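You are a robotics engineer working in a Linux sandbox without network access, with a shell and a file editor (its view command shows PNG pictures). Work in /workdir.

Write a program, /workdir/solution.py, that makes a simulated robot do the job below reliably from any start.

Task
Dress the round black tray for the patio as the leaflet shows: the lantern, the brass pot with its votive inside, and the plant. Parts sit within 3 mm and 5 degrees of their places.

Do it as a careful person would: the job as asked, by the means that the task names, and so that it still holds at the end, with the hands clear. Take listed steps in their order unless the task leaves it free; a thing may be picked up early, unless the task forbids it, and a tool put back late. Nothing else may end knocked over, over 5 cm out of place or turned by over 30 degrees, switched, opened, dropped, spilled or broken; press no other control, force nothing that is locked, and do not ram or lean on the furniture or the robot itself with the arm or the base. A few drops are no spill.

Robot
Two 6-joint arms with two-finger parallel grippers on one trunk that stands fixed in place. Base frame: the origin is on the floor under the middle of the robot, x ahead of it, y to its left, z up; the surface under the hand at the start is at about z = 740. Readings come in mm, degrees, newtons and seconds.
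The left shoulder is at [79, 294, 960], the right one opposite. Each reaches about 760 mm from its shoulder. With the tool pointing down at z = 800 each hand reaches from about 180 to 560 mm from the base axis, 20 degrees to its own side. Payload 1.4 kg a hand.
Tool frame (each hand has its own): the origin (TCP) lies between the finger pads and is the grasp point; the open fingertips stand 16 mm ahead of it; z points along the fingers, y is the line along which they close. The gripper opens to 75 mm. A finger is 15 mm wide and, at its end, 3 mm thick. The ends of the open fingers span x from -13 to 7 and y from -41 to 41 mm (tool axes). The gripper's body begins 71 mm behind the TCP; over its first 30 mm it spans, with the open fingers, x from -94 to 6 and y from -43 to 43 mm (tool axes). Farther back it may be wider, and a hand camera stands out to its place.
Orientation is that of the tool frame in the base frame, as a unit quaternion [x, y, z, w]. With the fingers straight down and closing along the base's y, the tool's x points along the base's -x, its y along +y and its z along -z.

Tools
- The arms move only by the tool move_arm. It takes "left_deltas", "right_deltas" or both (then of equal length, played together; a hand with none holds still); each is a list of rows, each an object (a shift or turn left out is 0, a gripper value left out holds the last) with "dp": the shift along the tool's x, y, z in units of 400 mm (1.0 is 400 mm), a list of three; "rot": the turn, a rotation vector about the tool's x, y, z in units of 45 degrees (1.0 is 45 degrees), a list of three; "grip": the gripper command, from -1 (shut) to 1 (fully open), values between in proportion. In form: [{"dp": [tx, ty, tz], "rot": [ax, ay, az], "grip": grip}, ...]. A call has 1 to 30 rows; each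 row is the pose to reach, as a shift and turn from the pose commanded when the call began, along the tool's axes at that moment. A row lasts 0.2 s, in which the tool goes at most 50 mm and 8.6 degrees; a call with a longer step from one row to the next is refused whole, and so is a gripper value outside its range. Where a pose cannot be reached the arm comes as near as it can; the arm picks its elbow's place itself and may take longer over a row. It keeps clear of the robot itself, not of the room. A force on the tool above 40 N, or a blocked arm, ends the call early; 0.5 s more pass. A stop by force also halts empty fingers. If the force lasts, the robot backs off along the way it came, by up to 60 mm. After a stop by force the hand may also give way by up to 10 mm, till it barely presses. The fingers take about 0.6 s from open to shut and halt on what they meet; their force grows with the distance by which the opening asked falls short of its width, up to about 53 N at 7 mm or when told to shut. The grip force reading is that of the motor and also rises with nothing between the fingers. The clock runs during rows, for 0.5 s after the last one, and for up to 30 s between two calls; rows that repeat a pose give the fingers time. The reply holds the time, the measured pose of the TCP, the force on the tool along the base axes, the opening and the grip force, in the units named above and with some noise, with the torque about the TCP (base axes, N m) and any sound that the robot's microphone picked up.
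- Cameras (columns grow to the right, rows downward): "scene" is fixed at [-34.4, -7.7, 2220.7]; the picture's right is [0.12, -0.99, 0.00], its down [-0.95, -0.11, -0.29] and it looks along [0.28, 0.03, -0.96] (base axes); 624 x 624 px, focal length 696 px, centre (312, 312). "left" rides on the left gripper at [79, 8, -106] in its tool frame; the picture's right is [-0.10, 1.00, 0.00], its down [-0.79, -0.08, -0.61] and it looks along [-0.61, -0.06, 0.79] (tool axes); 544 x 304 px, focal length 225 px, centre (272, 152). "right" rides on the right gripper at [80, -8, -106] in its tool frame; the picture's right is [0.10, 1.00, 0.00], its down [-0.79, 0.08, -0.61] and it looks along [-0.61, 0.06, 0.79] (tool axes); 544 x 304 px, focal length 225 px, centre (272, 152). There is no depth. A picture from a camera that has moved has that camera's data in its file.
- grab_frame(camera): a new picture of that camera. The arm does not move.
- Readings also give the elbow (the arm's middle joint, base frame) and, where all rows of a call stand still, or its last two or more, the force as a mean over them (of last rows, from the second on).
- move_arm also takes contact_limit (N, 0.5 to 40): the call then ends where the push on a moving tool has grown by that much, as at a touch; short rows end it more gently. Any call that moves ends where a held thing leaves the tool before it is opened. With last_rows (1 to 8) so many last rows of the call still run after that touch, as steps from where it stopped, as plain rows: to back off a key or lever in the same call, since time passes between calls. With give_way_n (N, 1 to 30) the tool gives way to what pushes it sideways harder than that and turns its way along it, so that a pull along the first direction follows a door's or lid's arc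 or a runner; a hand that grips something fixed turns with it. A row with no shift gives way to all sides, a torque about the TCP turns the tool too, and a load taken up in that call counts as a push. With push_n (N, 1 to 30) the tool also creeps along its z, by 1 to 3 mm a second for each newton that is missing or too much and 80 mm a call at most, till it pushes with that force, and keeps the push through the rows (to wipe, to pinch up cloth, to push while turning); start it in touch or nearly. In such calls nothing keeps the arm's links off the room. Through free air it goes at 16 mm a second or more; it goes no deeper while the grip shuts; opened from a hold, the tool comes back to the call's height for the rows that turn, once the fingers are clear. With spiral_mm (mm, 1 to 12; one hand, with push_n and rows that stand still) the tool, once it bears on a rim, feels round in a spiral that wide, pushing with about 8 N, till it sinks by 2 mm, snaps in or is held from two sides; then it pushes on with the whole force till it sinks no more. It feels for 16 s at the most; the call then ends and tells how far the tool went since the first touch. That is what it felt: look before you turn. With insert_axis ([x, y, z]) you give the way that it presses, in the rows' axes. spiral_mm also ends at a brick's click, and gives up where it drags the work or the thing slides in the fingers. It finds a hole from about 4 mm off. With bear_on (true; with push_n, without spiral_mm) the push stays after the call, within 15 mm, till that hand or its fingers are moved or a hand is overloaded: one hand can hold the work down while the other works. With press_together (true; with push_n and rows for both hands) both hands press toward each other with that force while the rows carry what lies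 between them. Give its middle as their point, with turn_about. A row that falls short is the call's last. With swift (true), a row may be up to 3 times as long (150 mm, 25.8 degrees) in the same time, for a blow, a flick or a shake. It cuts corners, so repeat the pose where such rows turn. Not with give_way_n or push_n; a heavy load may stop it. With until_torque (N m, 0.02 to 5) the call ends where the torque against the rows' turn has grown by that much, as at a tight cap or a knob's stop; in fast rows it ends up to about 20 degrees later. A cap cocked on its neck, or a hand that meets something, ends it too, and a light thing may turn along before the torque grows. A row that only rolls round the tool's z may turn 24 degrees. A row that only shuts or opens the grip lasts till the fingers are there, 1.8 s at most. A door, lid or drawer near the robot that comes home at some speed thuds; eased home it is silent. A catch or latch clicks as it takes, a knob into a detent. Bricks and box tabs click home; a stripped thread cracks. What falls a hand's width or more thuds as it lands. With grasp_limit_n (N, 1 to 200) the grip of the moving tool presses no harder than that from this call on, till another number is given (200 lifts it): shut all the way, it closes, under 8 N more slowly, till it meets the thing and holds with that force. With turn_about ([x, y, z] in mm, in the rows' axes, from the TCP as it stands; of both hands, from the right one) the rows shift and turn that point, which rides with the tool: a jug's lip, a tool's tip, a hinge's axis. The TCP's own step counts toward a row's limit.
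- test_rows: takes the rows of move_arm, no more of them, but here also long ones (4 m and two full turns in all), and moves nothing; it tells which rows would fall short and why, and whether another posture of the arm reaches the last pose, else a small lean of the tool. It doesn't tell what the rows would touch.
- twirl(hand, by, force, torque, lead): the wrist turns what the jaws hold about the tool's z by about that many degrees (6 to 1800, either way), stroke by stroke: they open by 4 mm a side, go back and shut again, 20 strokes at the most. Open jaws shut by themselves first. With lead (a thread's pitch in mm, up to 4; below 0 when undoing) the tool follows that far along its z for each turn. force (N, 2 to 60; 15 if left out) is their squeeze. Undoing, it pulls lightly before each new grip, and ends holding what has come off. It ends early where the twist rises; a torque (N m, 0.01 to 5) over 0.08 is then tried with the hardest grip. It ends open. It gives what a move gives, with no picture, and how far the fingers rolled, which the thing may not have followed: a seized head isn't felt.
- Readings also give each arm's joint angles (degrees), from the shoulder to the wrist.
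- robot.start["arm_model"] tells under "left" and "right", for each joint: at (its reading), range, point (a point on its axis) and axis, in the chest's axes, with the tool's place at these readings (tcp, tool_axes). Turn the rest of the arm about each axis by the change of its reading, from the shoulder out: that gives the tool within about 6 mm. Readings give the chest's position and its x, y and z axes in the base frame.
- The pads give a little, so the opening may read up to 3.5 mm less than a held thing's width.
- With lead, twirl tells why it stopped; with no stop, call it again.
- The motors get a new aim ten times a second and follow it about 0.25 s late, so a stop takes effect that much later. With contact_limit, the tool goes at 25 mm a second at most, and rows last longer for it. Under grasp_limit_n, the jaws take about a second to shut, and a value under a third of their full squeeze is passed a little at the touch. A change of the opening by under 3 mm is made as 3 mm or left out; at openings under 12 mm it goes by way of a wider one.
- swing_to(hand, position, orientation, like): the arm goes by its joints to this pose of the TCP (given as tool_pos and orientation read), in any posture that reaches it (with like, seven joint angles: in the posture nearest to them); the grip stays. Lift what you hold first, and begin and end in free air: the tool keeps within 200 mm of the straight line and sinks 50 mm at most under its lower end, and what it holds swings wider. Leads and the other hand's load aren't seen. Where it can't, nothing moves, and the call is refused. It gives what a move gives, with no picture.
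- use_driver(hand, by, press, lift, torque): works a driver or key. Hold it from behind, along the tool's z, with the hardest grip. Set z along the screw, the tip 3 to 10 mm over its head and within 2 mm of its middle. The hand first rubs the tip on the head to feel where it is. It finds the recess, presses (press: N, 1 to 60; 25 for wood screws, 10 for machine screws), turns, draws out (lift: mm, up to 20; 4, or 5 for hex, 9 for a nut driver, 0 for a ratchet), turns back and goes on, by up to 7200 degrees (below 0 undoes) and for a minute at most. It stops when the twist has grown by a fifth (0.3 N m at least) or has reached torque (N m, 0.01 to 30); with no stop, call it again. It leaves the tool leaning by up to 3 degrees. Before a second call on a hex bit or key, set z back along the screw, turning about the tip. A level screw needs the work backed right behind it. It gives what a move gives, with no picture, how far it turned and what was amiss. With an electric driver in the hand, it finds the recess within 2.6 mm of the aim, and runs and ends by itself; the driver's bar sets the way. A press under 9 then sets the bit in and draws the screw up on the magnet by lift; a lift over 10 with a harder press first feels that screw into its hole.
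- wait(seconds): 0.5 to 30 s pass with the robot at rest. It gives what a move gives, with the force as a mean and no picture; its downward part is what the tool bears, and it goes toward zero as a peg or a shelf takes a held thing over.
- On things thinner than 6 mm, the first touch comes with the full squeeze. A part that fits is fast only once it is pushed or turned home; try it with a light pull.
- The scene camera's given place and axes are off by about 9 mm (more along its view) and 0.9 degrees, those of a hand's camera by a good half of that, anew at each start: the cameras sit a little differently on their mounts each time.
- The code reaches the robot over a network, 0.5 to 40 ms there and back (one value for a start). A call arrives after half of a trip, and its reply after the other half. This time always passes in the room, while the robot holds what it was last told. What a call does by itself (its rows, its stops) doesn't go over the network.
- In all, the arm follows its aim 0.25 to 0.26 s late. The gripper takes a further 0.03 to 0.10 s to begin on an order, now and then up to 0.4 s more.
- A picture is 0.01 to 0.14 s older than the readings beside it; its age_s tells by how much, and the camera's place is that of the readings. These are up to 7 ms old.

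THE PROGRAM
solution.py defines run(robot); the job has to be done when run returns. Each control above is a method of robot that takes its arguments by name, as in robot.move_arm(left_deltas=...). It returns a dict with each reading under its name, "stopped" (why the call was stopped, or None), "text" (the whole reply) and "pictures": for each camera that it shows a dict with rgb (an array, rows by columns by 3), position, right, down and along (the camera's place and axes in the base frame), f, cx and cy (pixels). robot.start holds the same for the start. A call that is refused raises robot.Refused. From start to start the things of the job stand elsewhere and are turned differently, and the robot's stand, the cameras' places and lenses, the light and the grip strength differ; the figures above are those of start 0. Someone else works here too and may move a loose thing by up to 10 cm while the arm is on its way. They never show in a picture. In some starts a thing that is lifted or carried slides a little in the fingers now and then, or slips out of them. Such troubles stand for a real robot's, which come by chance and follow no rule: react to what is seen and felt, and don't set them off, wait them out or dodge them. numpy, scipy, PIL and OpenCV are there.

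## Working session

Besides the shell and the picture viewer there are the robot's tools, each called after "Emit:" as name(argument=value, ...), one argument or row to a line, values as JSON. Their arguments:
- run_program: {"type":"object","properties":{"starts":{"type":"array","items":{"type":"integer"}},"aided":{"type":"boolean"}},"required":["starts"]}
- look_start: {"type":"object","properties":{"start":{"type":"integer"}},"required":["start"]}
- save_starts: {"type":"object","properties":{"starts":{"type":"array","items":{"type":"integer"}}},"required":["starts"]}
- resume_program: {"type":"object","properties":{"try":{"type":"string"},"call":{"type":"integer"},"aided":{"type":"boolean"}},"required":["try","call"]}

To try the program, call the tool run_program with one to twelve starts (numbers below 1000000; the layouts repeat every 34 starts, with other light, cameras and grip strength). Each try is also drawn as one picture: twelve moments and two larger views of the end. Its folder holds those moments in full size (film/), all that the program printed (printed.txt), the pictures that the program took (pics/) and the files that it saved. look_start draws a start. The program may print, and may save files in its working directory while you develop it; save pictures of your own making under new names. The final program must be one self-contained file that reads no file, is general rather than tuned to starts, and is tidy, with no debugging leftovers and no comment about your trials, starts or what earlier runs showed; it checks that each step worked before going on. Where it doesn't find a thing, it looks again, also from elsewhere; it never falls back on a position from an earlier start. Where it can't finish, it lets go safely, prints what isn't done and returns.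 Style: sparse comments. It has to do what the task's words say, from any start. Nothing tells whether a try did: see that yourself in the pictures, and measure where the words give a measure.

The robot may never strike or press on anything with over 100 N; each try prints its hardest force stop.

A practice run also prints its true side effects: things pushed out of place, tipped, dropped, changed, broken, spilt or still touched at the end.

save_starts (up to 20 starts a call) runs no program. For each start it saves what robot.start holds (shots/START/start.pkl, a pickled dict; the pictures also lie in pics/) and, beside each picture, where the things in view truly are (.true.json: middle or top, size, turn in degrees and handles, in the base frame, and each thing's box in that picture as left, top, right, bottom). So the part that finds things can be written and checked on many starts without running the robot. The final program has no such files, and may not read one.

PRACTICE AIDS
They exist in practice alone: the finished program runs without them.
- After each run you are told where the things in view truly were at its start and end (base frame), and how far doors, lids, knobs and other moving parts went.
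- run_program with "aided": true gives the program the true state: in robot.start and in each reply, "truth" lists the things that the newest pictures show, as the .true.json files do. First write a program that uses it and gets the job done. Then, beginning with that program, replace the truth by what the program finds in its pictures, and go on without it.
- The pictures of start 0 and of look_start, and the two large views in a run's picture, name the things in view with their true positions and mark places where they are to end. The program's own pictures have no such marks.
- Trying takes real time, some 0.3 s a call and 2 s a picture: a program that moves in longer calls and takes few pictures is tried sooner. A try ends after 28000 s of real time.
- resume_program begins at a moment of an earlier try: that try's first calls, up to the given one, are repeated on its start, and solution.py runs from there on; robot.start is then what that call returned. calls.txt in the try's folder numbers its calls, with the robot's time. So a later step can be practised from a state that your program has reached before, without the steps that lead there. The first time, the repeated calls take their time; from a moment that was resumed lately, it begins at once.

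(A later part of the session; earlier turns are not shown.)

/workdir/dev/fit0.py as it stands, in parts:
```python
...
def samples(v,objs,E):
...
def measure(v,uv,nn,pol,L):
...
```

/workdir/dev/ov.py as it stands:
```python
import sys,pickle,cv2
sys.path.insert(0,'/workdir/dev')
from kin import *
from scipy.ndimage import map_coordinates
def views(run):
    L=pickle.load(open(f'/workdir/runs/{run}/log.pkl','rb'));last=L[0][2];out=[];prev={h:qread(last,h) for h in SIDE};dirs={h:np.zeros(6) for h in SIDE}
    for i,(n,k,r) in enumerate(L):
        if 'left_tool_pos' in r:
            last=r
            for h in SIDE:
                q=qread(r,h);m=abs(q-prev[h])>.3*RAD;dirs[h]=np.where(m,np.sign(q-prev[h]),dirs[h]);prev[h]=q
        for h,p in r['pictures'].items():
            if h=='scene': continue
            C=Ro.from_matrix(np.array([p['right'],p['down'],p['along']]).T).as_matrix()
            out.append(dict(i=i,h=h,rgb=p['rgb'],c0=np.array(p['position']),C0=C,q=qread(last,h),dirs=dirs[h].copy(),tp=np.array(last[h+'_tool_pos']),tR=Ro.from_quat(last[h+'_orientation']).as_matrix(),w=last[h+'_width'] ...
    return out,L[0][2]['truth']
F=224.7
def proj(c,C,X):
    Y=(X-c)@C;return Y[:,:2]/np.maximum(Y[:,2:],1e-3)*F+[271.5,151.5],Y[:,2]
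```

```bash
cd /workdir && cat > t11.py <<'E'
import sys;sys.path.insert(0,'/workdir/dev')
from fit0 import *
from collections import defaultdict
D=pickle.load(open('/tmp/D2.pkl','rb'));E=pickle.load(open('dev/E.pkl','rb'))
S=defaultdict(list)
np.set_printoptions(precision=0)
for V,objs in D:
    for v in V:
        if v['frac']<.5: continue
        for n,k,X,rad,uv,nn,pol in samples(v,objs,E):
            f=lambda s:cv2.remap(v['lab'],*(uv+nn*s).T[:,:,None].astype(np.float32),cv2.INTER_LINEAR)[:,0]
            a,b=f(-1.3),f(1.3);far=((v['c']-X)*rad).sum(1)<0
            for m,t in((far,'far'),(~far,'near')): S[n,k,t]+=list(np.c_[a,b-a][m])
for k in sorted(S):
    A=np.array(S[k])
    if len(A)>20: print(k,np.round(E[k[0]][k[1]][:2]),len(A),'in',np.median(A[:,:3],0),'d',*np.percentile(A[:,3:],[15,50,85],axis=0).T)
E
python t11.py
```

```text
('battery candle', 0, 'far') [22. 78.] 347 in [73. -1. 18.] d [-31. -26. -18.] [4. 6. 7.] [-1.  4.  7.]
('battery candle', 0, 'near') [22. 78.] 320 in [73. -1. 18.] d [-18.  -4.   1.] [-1.  0.  4.] [-2. -1.  2.]
('battery candle', 1, 'far') [23.  0.] 31 in [52.  1. 17.] d [-19. -14. -10.] [2. 4. 5.] [1. 3. 5.]
('battery candle', 1, 'near') [23.  0.] 304 in [47.  1. 15.] d [-12.  -9.  -5.] [3. 4. 5.] [3. 4. 6.]
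('brass pot', 0, 'far') [52. 60.] 1636 in [59.  2. 38.] d [-38. -18.   4.] [-3.  3.  7.] [-20. -14.  -3.]
('brass pot', 0, 'near') [52. 60.] 938 in [60.  1. 38.] d [-45. -24.  -3.] [ 2.  6. 12.] [-16.  -7.   1.]
('brass pot', 1, 'far') [49. 60.] 1517 in [31.  9. 34.] d [13. 28. 47.] [-13.  -9.  -5.] [-7.  4. 11.]
('brass pot', 1, 'near') [49. 60.] 883 in [32.  6. 33.] d [ 2. 16. 40.] [-8. -3.  0.] [-5.  2. 12.]
('brass pot', 2, 'far') [41.  4.] 953 in [71. -3. 45.] d [-52. -43. -21.] [ 4. 10. 14.] [-21. -12.  -2.]
('brass pot', 2, 'near') [41.  4.] 142 in [77. -5. 48.] d [-46. -15.   1.] [0. 3. 8.] [-13.  -7.  -2.]
('brass pot', 3, 'far') [22. 11.] 461 in [40.  4. 38.] d [13. 26. 39.] [-10.  -5.  -1.] [-3.  7. 14.]
('brass pot', 3, 'near') [22. 11.] 259 in [74. -5. 47.] d [-18.  -3.   6.] [-1.  1.  4.] [-5. -0.  5.]
('brass pot', 4, 'far') [20.  4.] 398 in [73. -4. 47.] d [-37. -25. -11.] [2. 5. 9.] [-13.  -6.   0.]
('brass pot', 4, 'near') [20.  4.] 55 in [84. -6. 42.] d [-11.  -5.  -3.] [-1.  1.  2.] [-2.  1.  5.]
('lantern base', 0, 'far') [59. 14.] 791 in [66.  0.  7.] d [-36. -28. -20.] [4. 5. 6.] [ 6.  9. 11.]
('lantern base', 0, 'near') [59. 14.] 481 in [67. -0.  6.] d [-38. -32. -26.] [1. 3. 4.] [1. 4. 7.]
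('lantern base', 1, 'far') [55. 12.] 734 in [44. -1.  5.] d [11. 20. 28.] [-0.  1.  2.] [-0.  1.  3.]
('lantern base', 1, 'near') [55. 12.] 454 in [62. -1.  6.] d [-14.   4.  10.] [-0.  1.  1.] [-0.  1.  2.]
('lantern base', 2, 'far') [28. 26.] 342 in [65. -1.  5.] d [-15.  -7.  -3.] [-0.  0.  1.] [-1. -0.  1.]
('lantern base', 2, 'near') [28. 26.] 256 in [65. -1.  6.] d [-21. -13.  -5.] [-1. -0.  0.] [-1.  0.  1.]
('lantern base', 3, 'far') [24. 25.] 287 in [43. -1.  5.] d [11. 18. 22.] [-0.  0.  1.] [-1.  0.  2.]
('lantern base', 3, 'near') [24. 25.] 221 in [50. -1.  5.] d [ 5. 14. 23.] [-1. -0.  0.] [-1.  1.  2.]
('lantern base', 4, 'far') [56.  0.] 26 in [63. -0.  7.] d [-14.   2.   7.] [1. 2. 3.] [-0.  2.  4.]
('lantern base', 4, 'near') [56.  0.] 466 in [41.  1.  8.] d [-28.  -5.  -1.] [1. 2. 3.] [2. 4. 6.]
('lantern base', 5, 'far') [54.  6.] 690 in [56. -1.  5.] d [-21. -13.   3.] [-0. -0.  1.] [-1.  0.  2.]
('lantern base', 5, 'near') [54.  6.] 33 in [64.  0.  6.] d [ 3.  6. 12.] [-0.  0.  0.] [-0.  0.  1.]
('lantern base', 6, 'far') [24.  5.] 239 in [46. -1.  5.] d [-14.  -7.  11.] [-1. -0.  0.] [-1.  0.  2.]
('lantern lid', 0, 'far') [55.  9.] 370 in [70.  0.  7.] d [-41. -27. -19.] [-0.  4.  5.] [-1.  8. 10.]
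('lantern lid', 0, 'near') [55.  9.] 256 in [68.  0.  8.] d [-40. -34. -28.] [2. 3. 4.] [1. 4. 7.]
('lantern lid', 1, 'far') [40. 19.] 250 in [71. -1.  6.] d [-13.  -4.  -1.] [-0.  0.  1.] [-1.  0.  3.]
('lantern lid', 1, 'near') [40. 19.] 198 in [66. -0.  7.] d [-19. -11.  -4.] [-0.  0.  0.] [-1. -0.  1.]
('lantern lid', 2, 'far') [12. 40.] 86 in [24.  1.  4.] d [24. 35. 43.] [-1. -1.  1.] [1. 2. 5.]
('lantern lid', 3, 'near') [11. 25.] 96 in [20.  0.  4.] d [28. 34. 42.] [-1. -0.  0.] [2. 3. 4.]
('lantern lid', 4, 'far') [55.  9.] 23 in [69.  1.  8.] d [-33. -29. -24.] [4. 5. 5.] [ 7.  9. 10.]
('lantern lid', 4, 'near') [55.  9.] 256 in [68.  0.  8.] d [-40. -34. -28.] [2. 3. 4.] [1. 4. 7.]
('lantern lid', 5, 'far') [41. 15.] 31 in [76. -1.  5.] d [-4. -0.  3.] [-0. -0.  0.] [-0.  1.  2.]
('lantern lid', 5, 'near') [41. 15.] 203 in [52. -0.  7.] d [ 4. 14. 22.] [-0.  0.  0.] [-1. -0.  1.]
('lattice sleeve', 0, 'far') [ 54. 148.] 300 in [72. -1.  7.] d [-34. -24. -11.] [-0.  1.  6.] [-2.  6. 14.]
('lattice sleeve', 0, 'near') [ 54. 148.] 275 in [74. -1.  6.] d [-23. -16. -10.] [-0.  1.  2.] [-0.  1.  5.]
('lattice sleeve', 1, 'far') [ 48. 148.] 268 in [58. -1.  7.] d [ 5. 14. 22.] [-0.  0.  1.] [-2.  0.  4.]
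('lattice sleeve', 1, 'near') [ 48. 148.] 246 in [51. -0.  7.] d [15. 23. 32.] [-2. -0.  0.] [-4. -1.  1.]
('lattice sleeve', 2, 'far') [54. -0.] 31 in [51.  2. 11.] d [-23. -17.  -7.] [2. 3. 4.] [3. 6. 8.]
('lattice sleeve', 2, 'near') [54. -0.] 479 in [41.  2.  9.] d [-14.  -7.  -2.] [2. 3. 4.] [ 5.  7. 10.]
('pot lid', 0, 'far') [52.  9.] 778 in [37.  5. 32.] d [-3.  4. 12.] [-2. -0.  2.] [-16. -10.  -6.]
('pot lid', 0, 'near') [52.  9.] 432 in [42.  7. 38.] d [-16.  -7.   3.] [-2.  0.  3.] [-17. -13.  -6.]
('pot lid', 1, 'far') [ 7. 40.] 212 in [55.  1. 33.] d [-25. -13.  -3.] [0. 2. 5.] [-7. -2.  3.]
('pot lid', 1, 'near') [ 7. 40.] 201 in [63.  0. 30.] d [-43. -26. -11.] [ 3.  6. 10.] [-3.  1. 17.]
('round planter', 0, 'far') [57. 95.] 1832 in [76. -1.  6.] d [-48. -29. -17.] [-1.  4.  6.] [ 0.  9. 14.]
('round planter', 0, 'near') [57. 95.] 1393 in [76. -1.  6.] d [-34. -28. -20.] [1. 2. 4.] [2. 5. 9.]
('round planter', 1, 'far') [51. 95.] 1653 in [43. -2.  6.] d [24. 33. 43.] [-0.  1.  2.] [-4. -1.  2.]
('round planter', 1, 'near') [51. 95.] 1265 in [33. -4. 10.] d [32. 42. 47.] [1. 3. 4.] [-6. -4. -1.]
('round planter', 2, 'far') [51. 76.] 1614 in [29. -4.  9.] d [ 2.  9. 18.] [1. 2. 3.] [-5. -3. -1.]
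('round planter', 2, 'near') [51. 76.] 23 in [37. -3.  6.] d [31. 40. 46.] [1. 2. 2.] [-3. -2. -1.]
('round tray', 0, 'far') [161.  17.] 6960 in [14.  1.  3.] d [20. 28. 34.] [2. 4. 5.] [ 9. 13. 16.]
('round tray', 0, 'near') [161.  17.] 1574 in [20.  1.  3.] d [-10.   3.  16.] [1. 2. 3.] [3. 7. 9.]
('round tray', 1, 'far') [155.   7.] 6862 in [26.  0.  1.] d [-26. -16.  -9.] [-0.  0.  1.] [-1. -1.  1.]
('round tray', 1, 'near') [155.   7.] 80 in [20.  1.  2.] d [-7. -5. -3.] [-0.  0.  1.] [-0.  0.  2.]
('round tray', 2, 'far') [161.  17.] 6969 in [14.  1.  3.] d [20. 28. 34.] [2. 4. 5.] [ 9. 13. 15.]
('round tray', 3, 'far') [159.   2.] 82 in [16.  1.  2.] d [ 5. 12. 17.] [2. 2. 3.] [ 6.  8. 10.]
('round tray', 3, 'near') [159.   2.] 1533 in [17.  2.  7.] d [ 6. 13. 18.] [0. 1. 3.] [2. 6. 8.]
('scented votive', 0, 'far') [19. 41.] 357 in [43. 10. 12.] d [-7.  5. 17.] [1. 3. 6.] [0. 4. 6.]
('scented votive', 0, 'near') [19. 41.] 314 in [64.  8. 13.] d [-30. -22. -13.] [ 5.  9. 13.] [-5. -0.  4.]
('scented votive', 1, 'far') [19. 36.] 330 in [65.  2. 14.] d [-32. -22. -10.] [ 6. 10. 12.] [-4. -3.  1.]
('scented votive', 2, 'far') [19. -1.] 34 in [31. 14. 13.] d [0. 4. 8.] [-7. -5. -5.] [1. 5. 8.]
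('scented votive', 2, 'near') [19. -1.] 329 in [30. 13. 11.] d [ 3.  7. 10.] [-7. -5. -4.] [3. 6. 9.]
```

```bash
mkdir -p /workdir/src && cd /workdir && cat > src/a_geom.py <<'E'
"""Dress the patio tray as its leaflet shows.

Both arms calibrate themselves from their hand cameras while they work: one Kalman filter holds
the arms' errors and the poses of all parts, and is fed by the parts' outlines in the pictures.
Lengths are in mm, angles in radians, poses are 4 x 4 matrices.
"""
import itertools

import cv2
import numpy as np
from scipy.linalg import block_diag
from scipy.spatial.transform import Rotation

RAD = np.pi / 180
TABLE = 740.
X, Y, Z = 0, 1, 2
norm = np.linalg.norm


class Trouble(Exception):
    """A step did not work out."""


# ---------------------------------------------------------------- poses

def spin(axis, angle):
    angle = np.asarray(angle, float)
    i, j = (axis + 1) % 3, (axis + 2) % 3
    T = np.tile(np.eye(4), angle.shape + (1, 1))
    T[..., i, i] = T[..., j, j] = np.cos(angle)
    T[..., j, i] = np.sin(angle)
    T[..., i, j] = -T[..., j, i]
    return T


def shift(x=0., y=0., z=0.):
    p = np.stack(np.broadcast_arrays(x, y, z), -1)
    T = np.tile(np.eye(4), p.shape[:-1] + (1, 1))
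    T[..., :3, 3] = p
    return T


def pose(R, p):
    T = np.tile(np.eye(4), np.broadcast_shapes(np.shape(R)[:-2], np.shape(p)[:-1]) + (1, 1))
    T[..., :3, :3], T[..., :3, 3] = R, p
    return T


def inverse(T):
    R = T[..., :3, :3].swapaxes(-1, -2)
    return pose(R, -(R @ T[..., :3, 3:])[..., 0])


def carry(T, points):
    return points @ T[..., :3, :3].swapaxes(-1, -2) + T[..., None, :3, 3]


def turn(vector):
    return Rotation.from_rotvec(vector).as_matrix()


def nudged(T, step):
    """T shifted and turned about its own origin, along its parent's axes."""
    step = np.asarray(step, float)
    return pose(turn(step[..., 3:]) @ T[..., :3, :3], T[..., :3, 3] + step[..., :3])


def gap(A, B):
    """The step that nudges B to A."""
    R = A[:3, :3] @ B[:3, :3].T
    return np.r_[A[:3, 3] - B[:3, 3], Rotation.from_matrix(R).as_rotvec()]


def lever(offset):
    """Maps a step about one point to the same step about a point this far from it."""
    M = np.eye(6)
    M[:3, 3:] = np.cross(np.eye(3), offset).T
    return M


def both(R):
    return block_diag(R[:3, :3], R[:3, :3])


def unit(v):
    return v / np.maximum(norm(v, axis=-1, keepdims=True), 1e-9)


def wrap(angle, period=2 * np.pi):
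    return (angle + period / 2) % period - period / 2


def sigmas(mm, degrees):
    return np.r_[np.broadcast_to(mm, 3), np.broadcast_to(degrees, 3) * RAD]


def grid(*axes):
    return [a.ravel() for a in np.meshgrid(*axes, indexing='ij')]


# ---------------------------------------------------------------- kinematics

OFFSET, UPPER, FORE, WRIST, CRANK = 20., 264., 252.24, 74., 13.76 * RAD
TCP = np.array([44., 0., 166.3])
LOW = np.array([-130, -84, 7, -85.5, -85.5, -115]) * RAD
HIGH = np.array([130, 114, 171, 85.5, 85.5, 115]) * RAD


def chain(shoulder, q):
    """The tool's pose, and a point on and the axis of each joint."""
    swing = spin(Z, q[..., 0])
    out, side, up = (swing[..., :3, k] for k in range(3))
    pitch = q[..., 1] + q[..., 2] + q[..., 3]
    points = [shoulder + 0 * out, shoulder + OFFSET * out]
    for length, a in ((UPPER, q[..., 1]), (FORE, q[..., 1] + q[..., 2] - CRANK), (WRIST, pitch)):
        points.append(points[-1] + length * (out * np.sin(a)[..., None] + up * np.cos(a)[..., None]))
    link = swing @ spin(Y, pitch)
    T = link @ spin(X, -q[..., 4]) @ spin(Z, q[..., 5])
    T[..., :3, 3] = points[-1] + T[..., :3, :3] @ TCP
    axes = [up, side, side, side, -link[..., :3, 0], T[..., :3, 2]]
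    return T, np.stack(points + points[-1:], -2), np.stack(axes, -2)


def joints_for(shoulder, T):
    """Joint angles for tool poses; NaN where they are too far."""
    w = T[..., :3, 3] - T[..., :3, :3] @ TCP - shoulder
    swing = np.arctan2(w[..., Y], w[..., X])
    M = spin(Z, -swing) @ T
    pitch = np.arctan2(M[..., 0, 2], M[..., 2, 2]) % (2 * np.pi)
    u = np.hypot(w[..., X], w[..., Y]) - OFFSET - WRIST * np.sin(pitch)
    v = w[..., Z] - WRIST * np.cos(pitch)
    c = (u * u + v * v - UPPER ** 2 - FORE ** 2) / (2 * UPPER * FORE)
    bend = np.arccos(np.where(abs(c) <= 1, c, np.nan))
    lift = np.arctan2(u, v) - np.arctan2(FORE * np.sin(bend), UPPER + FORE * c)
    return np.stack([swing, lift, bend + CRANK, pitch - lift - bend - CRANK,
                     np.arcsin(np.clip(M[..., 1, 2], -1, 1)), np.arctan2(M[..., 1, 0], M[..., 1, 1])], -1)


def within(q, spare=0.):
    return ((q > LOW + spare) & (q < HIGH - spare) & (q[..., 2:3] > 24 * RAD + spare)).all(-1)


def load_lever(points, axes, spot):
    """Torque at each joint (N m) from one kilogram at this spot."""
    return (np.cross(spot[..., None, :] - points, [0, 0, -9.8e-3]) * axes).sum(-1)


def own_weight(points, axes):
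    p = [points[..., k, :] for k in range(5)]
    lumps = ((1.2, (p[1] + p[2]) / 2, 2), (1., (p[2] + p[3]) / 2, 3), (.5, p[3], 3), (.9, p[4] + 60 * axes[..., 5, :], 5))
    return sum(kg * load_lever(points, axes, spot) * (np.arange(6) < last) for kg, spot, last in lumps)


class Belief:
    """The joint covariance of all that is estimated. Each owner takes its corrections by nudge()."""

    def __init__(self):
        self.P = np.zeros((0, 0))
        self.owners = []

    def add(self, owner, sigma):
        self.owners.append(owner)
        self.P = block_diag(self.P, np.diag(np.square(sigma)))
        return np.arange(len(self.P) - len(sigma), len(self.P))

    def reset(self, index, sigma):
        self.P[index] = self.P[:, index] = 0
        self.loosen(index, sigma)

    def loosen(self, index, sigma, axes=None):
        noise = np.diag(np.square(sigma))
        self.P[np.ix_(index, index)] += noise if axes is None else axes @ noise @ axes.T

    def remap(self, index, J):
        self.P[index] = J @ self.P
        self.P[:, index] = self.P @ J.T

    def fuse(self, measure, H):
        """measure() gives what is still unexplained and its Jacobian; H is its information."""
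        total = np.zeros(len(self.P))
        for _ in range(3):
            left, J = measure()
            PJ = self.P @ J.T
            gain = PJ @ np.linalg.solve(np.eye(len(H)) + H @ J @ PJ, H)
            step = gain @ (left + J @ total) - total
            total += step
            for owner in self.owners:
                owner.nudge(step[owner.index])
        self.P -= gain @ PJ.T
        self.P = (self.P + self.P.T) / 2
E
cat > t12.py <<'E'
# finger outline from many starts
import sys,pickle;sys.path.insert(0,'dev')
exec(open('src/a_geom.py').read())
from scipy.optimize import least_squares
np.set_printoptions(precision=1,suppress=True,linewidth=200)
F=224.7;C0=np.array([271.5,151.5])
MO={'left':pose(turn(np.array([-28.441,-31.367,91.766])*RAD),[79.5,8,-105.6]),'right':pose(turn(np.array([-30.581,-27.72,81.083])*RAD),[79.5,-7.4,-106.3])}
def bp(h,c,u,ax,val):
    r=MO[h][:3,:3]@np.r_[((np.array(u)+.5)/3.6-.5+[50,100]-C0)/F,1];return c+r*(val-c[ax])/r[ax]
c=np.array([73.64-4,-2.21,-106.9])
V=np.array([bp('right',c,u,1,37.5) for u in((971,500),(966,200),(969,128),(983,90))]+[bp('right',c,u,0,v) for u,v in(((997,90),3),((1060,185),6),((1305,418),7),((1342,480),7))]);print(V)
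def pts(V):
    P=[];Tn=[];idx=[]
    for s in(1,-1):
        W=V*[1,s,1]
        for k,n in enumerate((20,6,4,2,8,20,5)):
            f=(np.arange(n)+.5)[:,None]/n;P.append(W[k]*(1-f)+W[k+1]*f);Tn.append(np.tile(unit(W[k+1]-W[k])*s,(n,1)))
    return np.vstack(P),np.vstack(Tn)
def pr(T,P): Y_=carry(T,P);return Y_[...,:2]/Y_[...,2:]*F+C0
I=[]
for i in range(40):
    s=pickle.load(open(f'shots/{i}/start.pkl','rb'))
    for h in MO:
        lab=cv2.GaussianBlur(cv2.cvtColor(s['pictures'][h]['rgb'].astype(np.float32)/255,cv2.COLOR_RGB2Lab),(0,0),.7);I.append(dict(h=h,L=lab[...,0]+.5*lab[...,2],x=np.zeros(6),rgb=s['pictures'][h]['rgb']))
def geo(v,V):
    P,Tn=pts(V);T=inverse(nudged(MO[v['h']],v['x']));uv=pr(T,P);t=unit(pr(T,P+Tn*.1)-uv);return P,uv,np.c_[t[:,1],-t[:,0]]
rng=np.random.default_rng(0);sg=sigmas(6,.5)
for v in I:
    P,uv,nn=geo(v,V)
    for bl,N,sc in((4,5000,1),(2,1500,.3),(1,800,.1)):
        G=cv2.GaussianBlur(np.dstack([cv2.Sobel(v['L'],cv2.CV_32F,1,0),cv2.Sobel(v['L'],cv2.CV_32F,0,1)])/8,(0,0),bl)*bl;G/=np.sqrt((G**2).sum(2,keepdims=True)+4)
        D=v['x']+rng.normal(size=(N,6))*sg*sc;u=pr(inverse(nudged(MO[v['h']],D)),P).astype(np.float32)
        s=((cv2.remap(G,u[...,0],u[...,1],cv2.INTER_LINEAR)*nn).sum(2)**3).mean(1)-.003*((D/sg)**2).sum(1);v['x']=D[s.argmax()];v['s']=s.max()
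print(np.sort([v['s']*100 for v in I]))
free=np.ones((8,3),bool);free[:4,1]=0
for it in range(8):
    Hs=np.eye(free.sum())*.05;bs=np.zeros(free.sum());keep=[];rs=[]
    for v in I:
        P,uv,nn=geo(v,V);s=np.arange(-4,4.1,.5);Q=(uv[:,None]+nn[:,None]*s[None,:,None]).astype(np.float32)
        g=cv2.remap(v['L'],Q[...,0],Q[...,1],cv2.INTER_CUBIC);g=g[:,2:]-g[:,:-2];j=g[:,1:-1].argmax(1)+1;i=np.arange(len(j));a,b,c=g[i,j-1],g[i,j],g[i,j+1]
        d=s[j+1]+np.clip(.25*(a-c)/np.minimum(a-2*b+c,-1e-6),-.5,.5);w=np.clip((b-2)/5,0,1)/(1+(d/(1.5 if it<3 else .5))**2)*4
        f=lambda x,V:((pr(inverse(nudged(MO[v['h']],x)),pts(V)[0])-uv)*nn).sum(1)
        A=np.array([f(v['x']+e*1e-4,V) for e in np.eye(6)]).T/1e-4;B=np.array([f(v['x'],V+e.reshape(8,3)*1e-4) for e in np.eye(24)[free.ravel()]]).T/1e-4
        Haa=A.T@(A*w[:,None])+np.diag(1/sg**2);ba=A.T@(w*d)-v['x']/sg**2;Hab=A.T@(B*w[:,None]);K=np.linalg.solve(Haa,np.c_[Hab,ba])
        Hs+=B.T@(B*w[:,None])-Hab.T@K[:,:-1];bs+=B.T@(w*d)-Hab.T@K[:,-1];keep.append(K);rs.append(np.median(abs(d)))
    dv=np.linalg.solve(Hs,bs);V[free]+=dv
    for v,K in zip(I,keep): v['x']=v['x']+K[:,-1]-K[:,:-1]@dv
    print(np.median(rs)*100,np.max(rs))
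print(V.round(1).tolist());Xs=np.array([v['x'] for v in I])/sigmas(1,1);print(Xs[::2].mean(0),Xs[1::2].mean(0),Xs.std(0),abs(Xs).max(0))
E
python t12.py
```

```text
[[-47.9  37.5 -34.1]
 [-19.9  37.5   9.2]
 [-10.4  37.5  18.8]
 [ -0.9  37.5  16.8]
 [  3.   37.8  10.3]
 [  6.   39.9 -19.4]
 [  7.   54.9 -57. ]
 [  7.   54.9 -63.9]]
[36.2 49.1 51.2 54.2 55.4 56.5 57.6 59.4 59.9 60.2 60.9 62.3 62.5 62.6 62.9 64.1 65.1 65.2 65.6 66.6 67.9 68.4 68.4 68.4 69.1 69.5 70.8 70.8 71.3 71.8 71.9 72.  72.6 72.6 73.6 73.6 74.3 74.6 75.3
 75.4 75.5 75.5 75.6 76.2 76.3 76.4 77.  77.3 77.4 77.7 77.8 78.7 79.  79.2 80.6 80.8 80.8 81.  81.  81.2 81.2 81.8 82.4 82.8 82.9 83.1 83.3 83.7 84.2 84.5 84.6 84.6 84.7 85.  85.8 86.7 86.8 86.9
 87.2 88.6]
50.54958205437288 1.1507751792669296
18.064941838383675 0.6926933825016022
16.43531583249569 0.5832044184207916
15.671756118535995 0.5111561426892877
13.97896371781826 0.648847334086895
13.46346102654934 0.604456253349781
13.11495527625084 0.6083748713135719
12.905895709991455 0.5301727317273617
[[-42.0, 37.5, -37.9], [-16.7, 37.5, 1.6], [-4.5, 37.5, 15.4], [5.7, 37.5, 15.3], [7.2, 39.6, 14.1], [9.3, 43.2, -15.4], [12.5, 55.6, -53.8], [17.4, 52.6, -63.2]]
[-0.2 -0.5 -0.3 -0.3 -0.1  0.1] [ 0.2  0.2  0.3  0.2  0.1 -0.1] [3.9 2.4 5.5 0.4 0.4 0.3] [11.1  9.7 11.6  1.1  1.1  1. ]
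```

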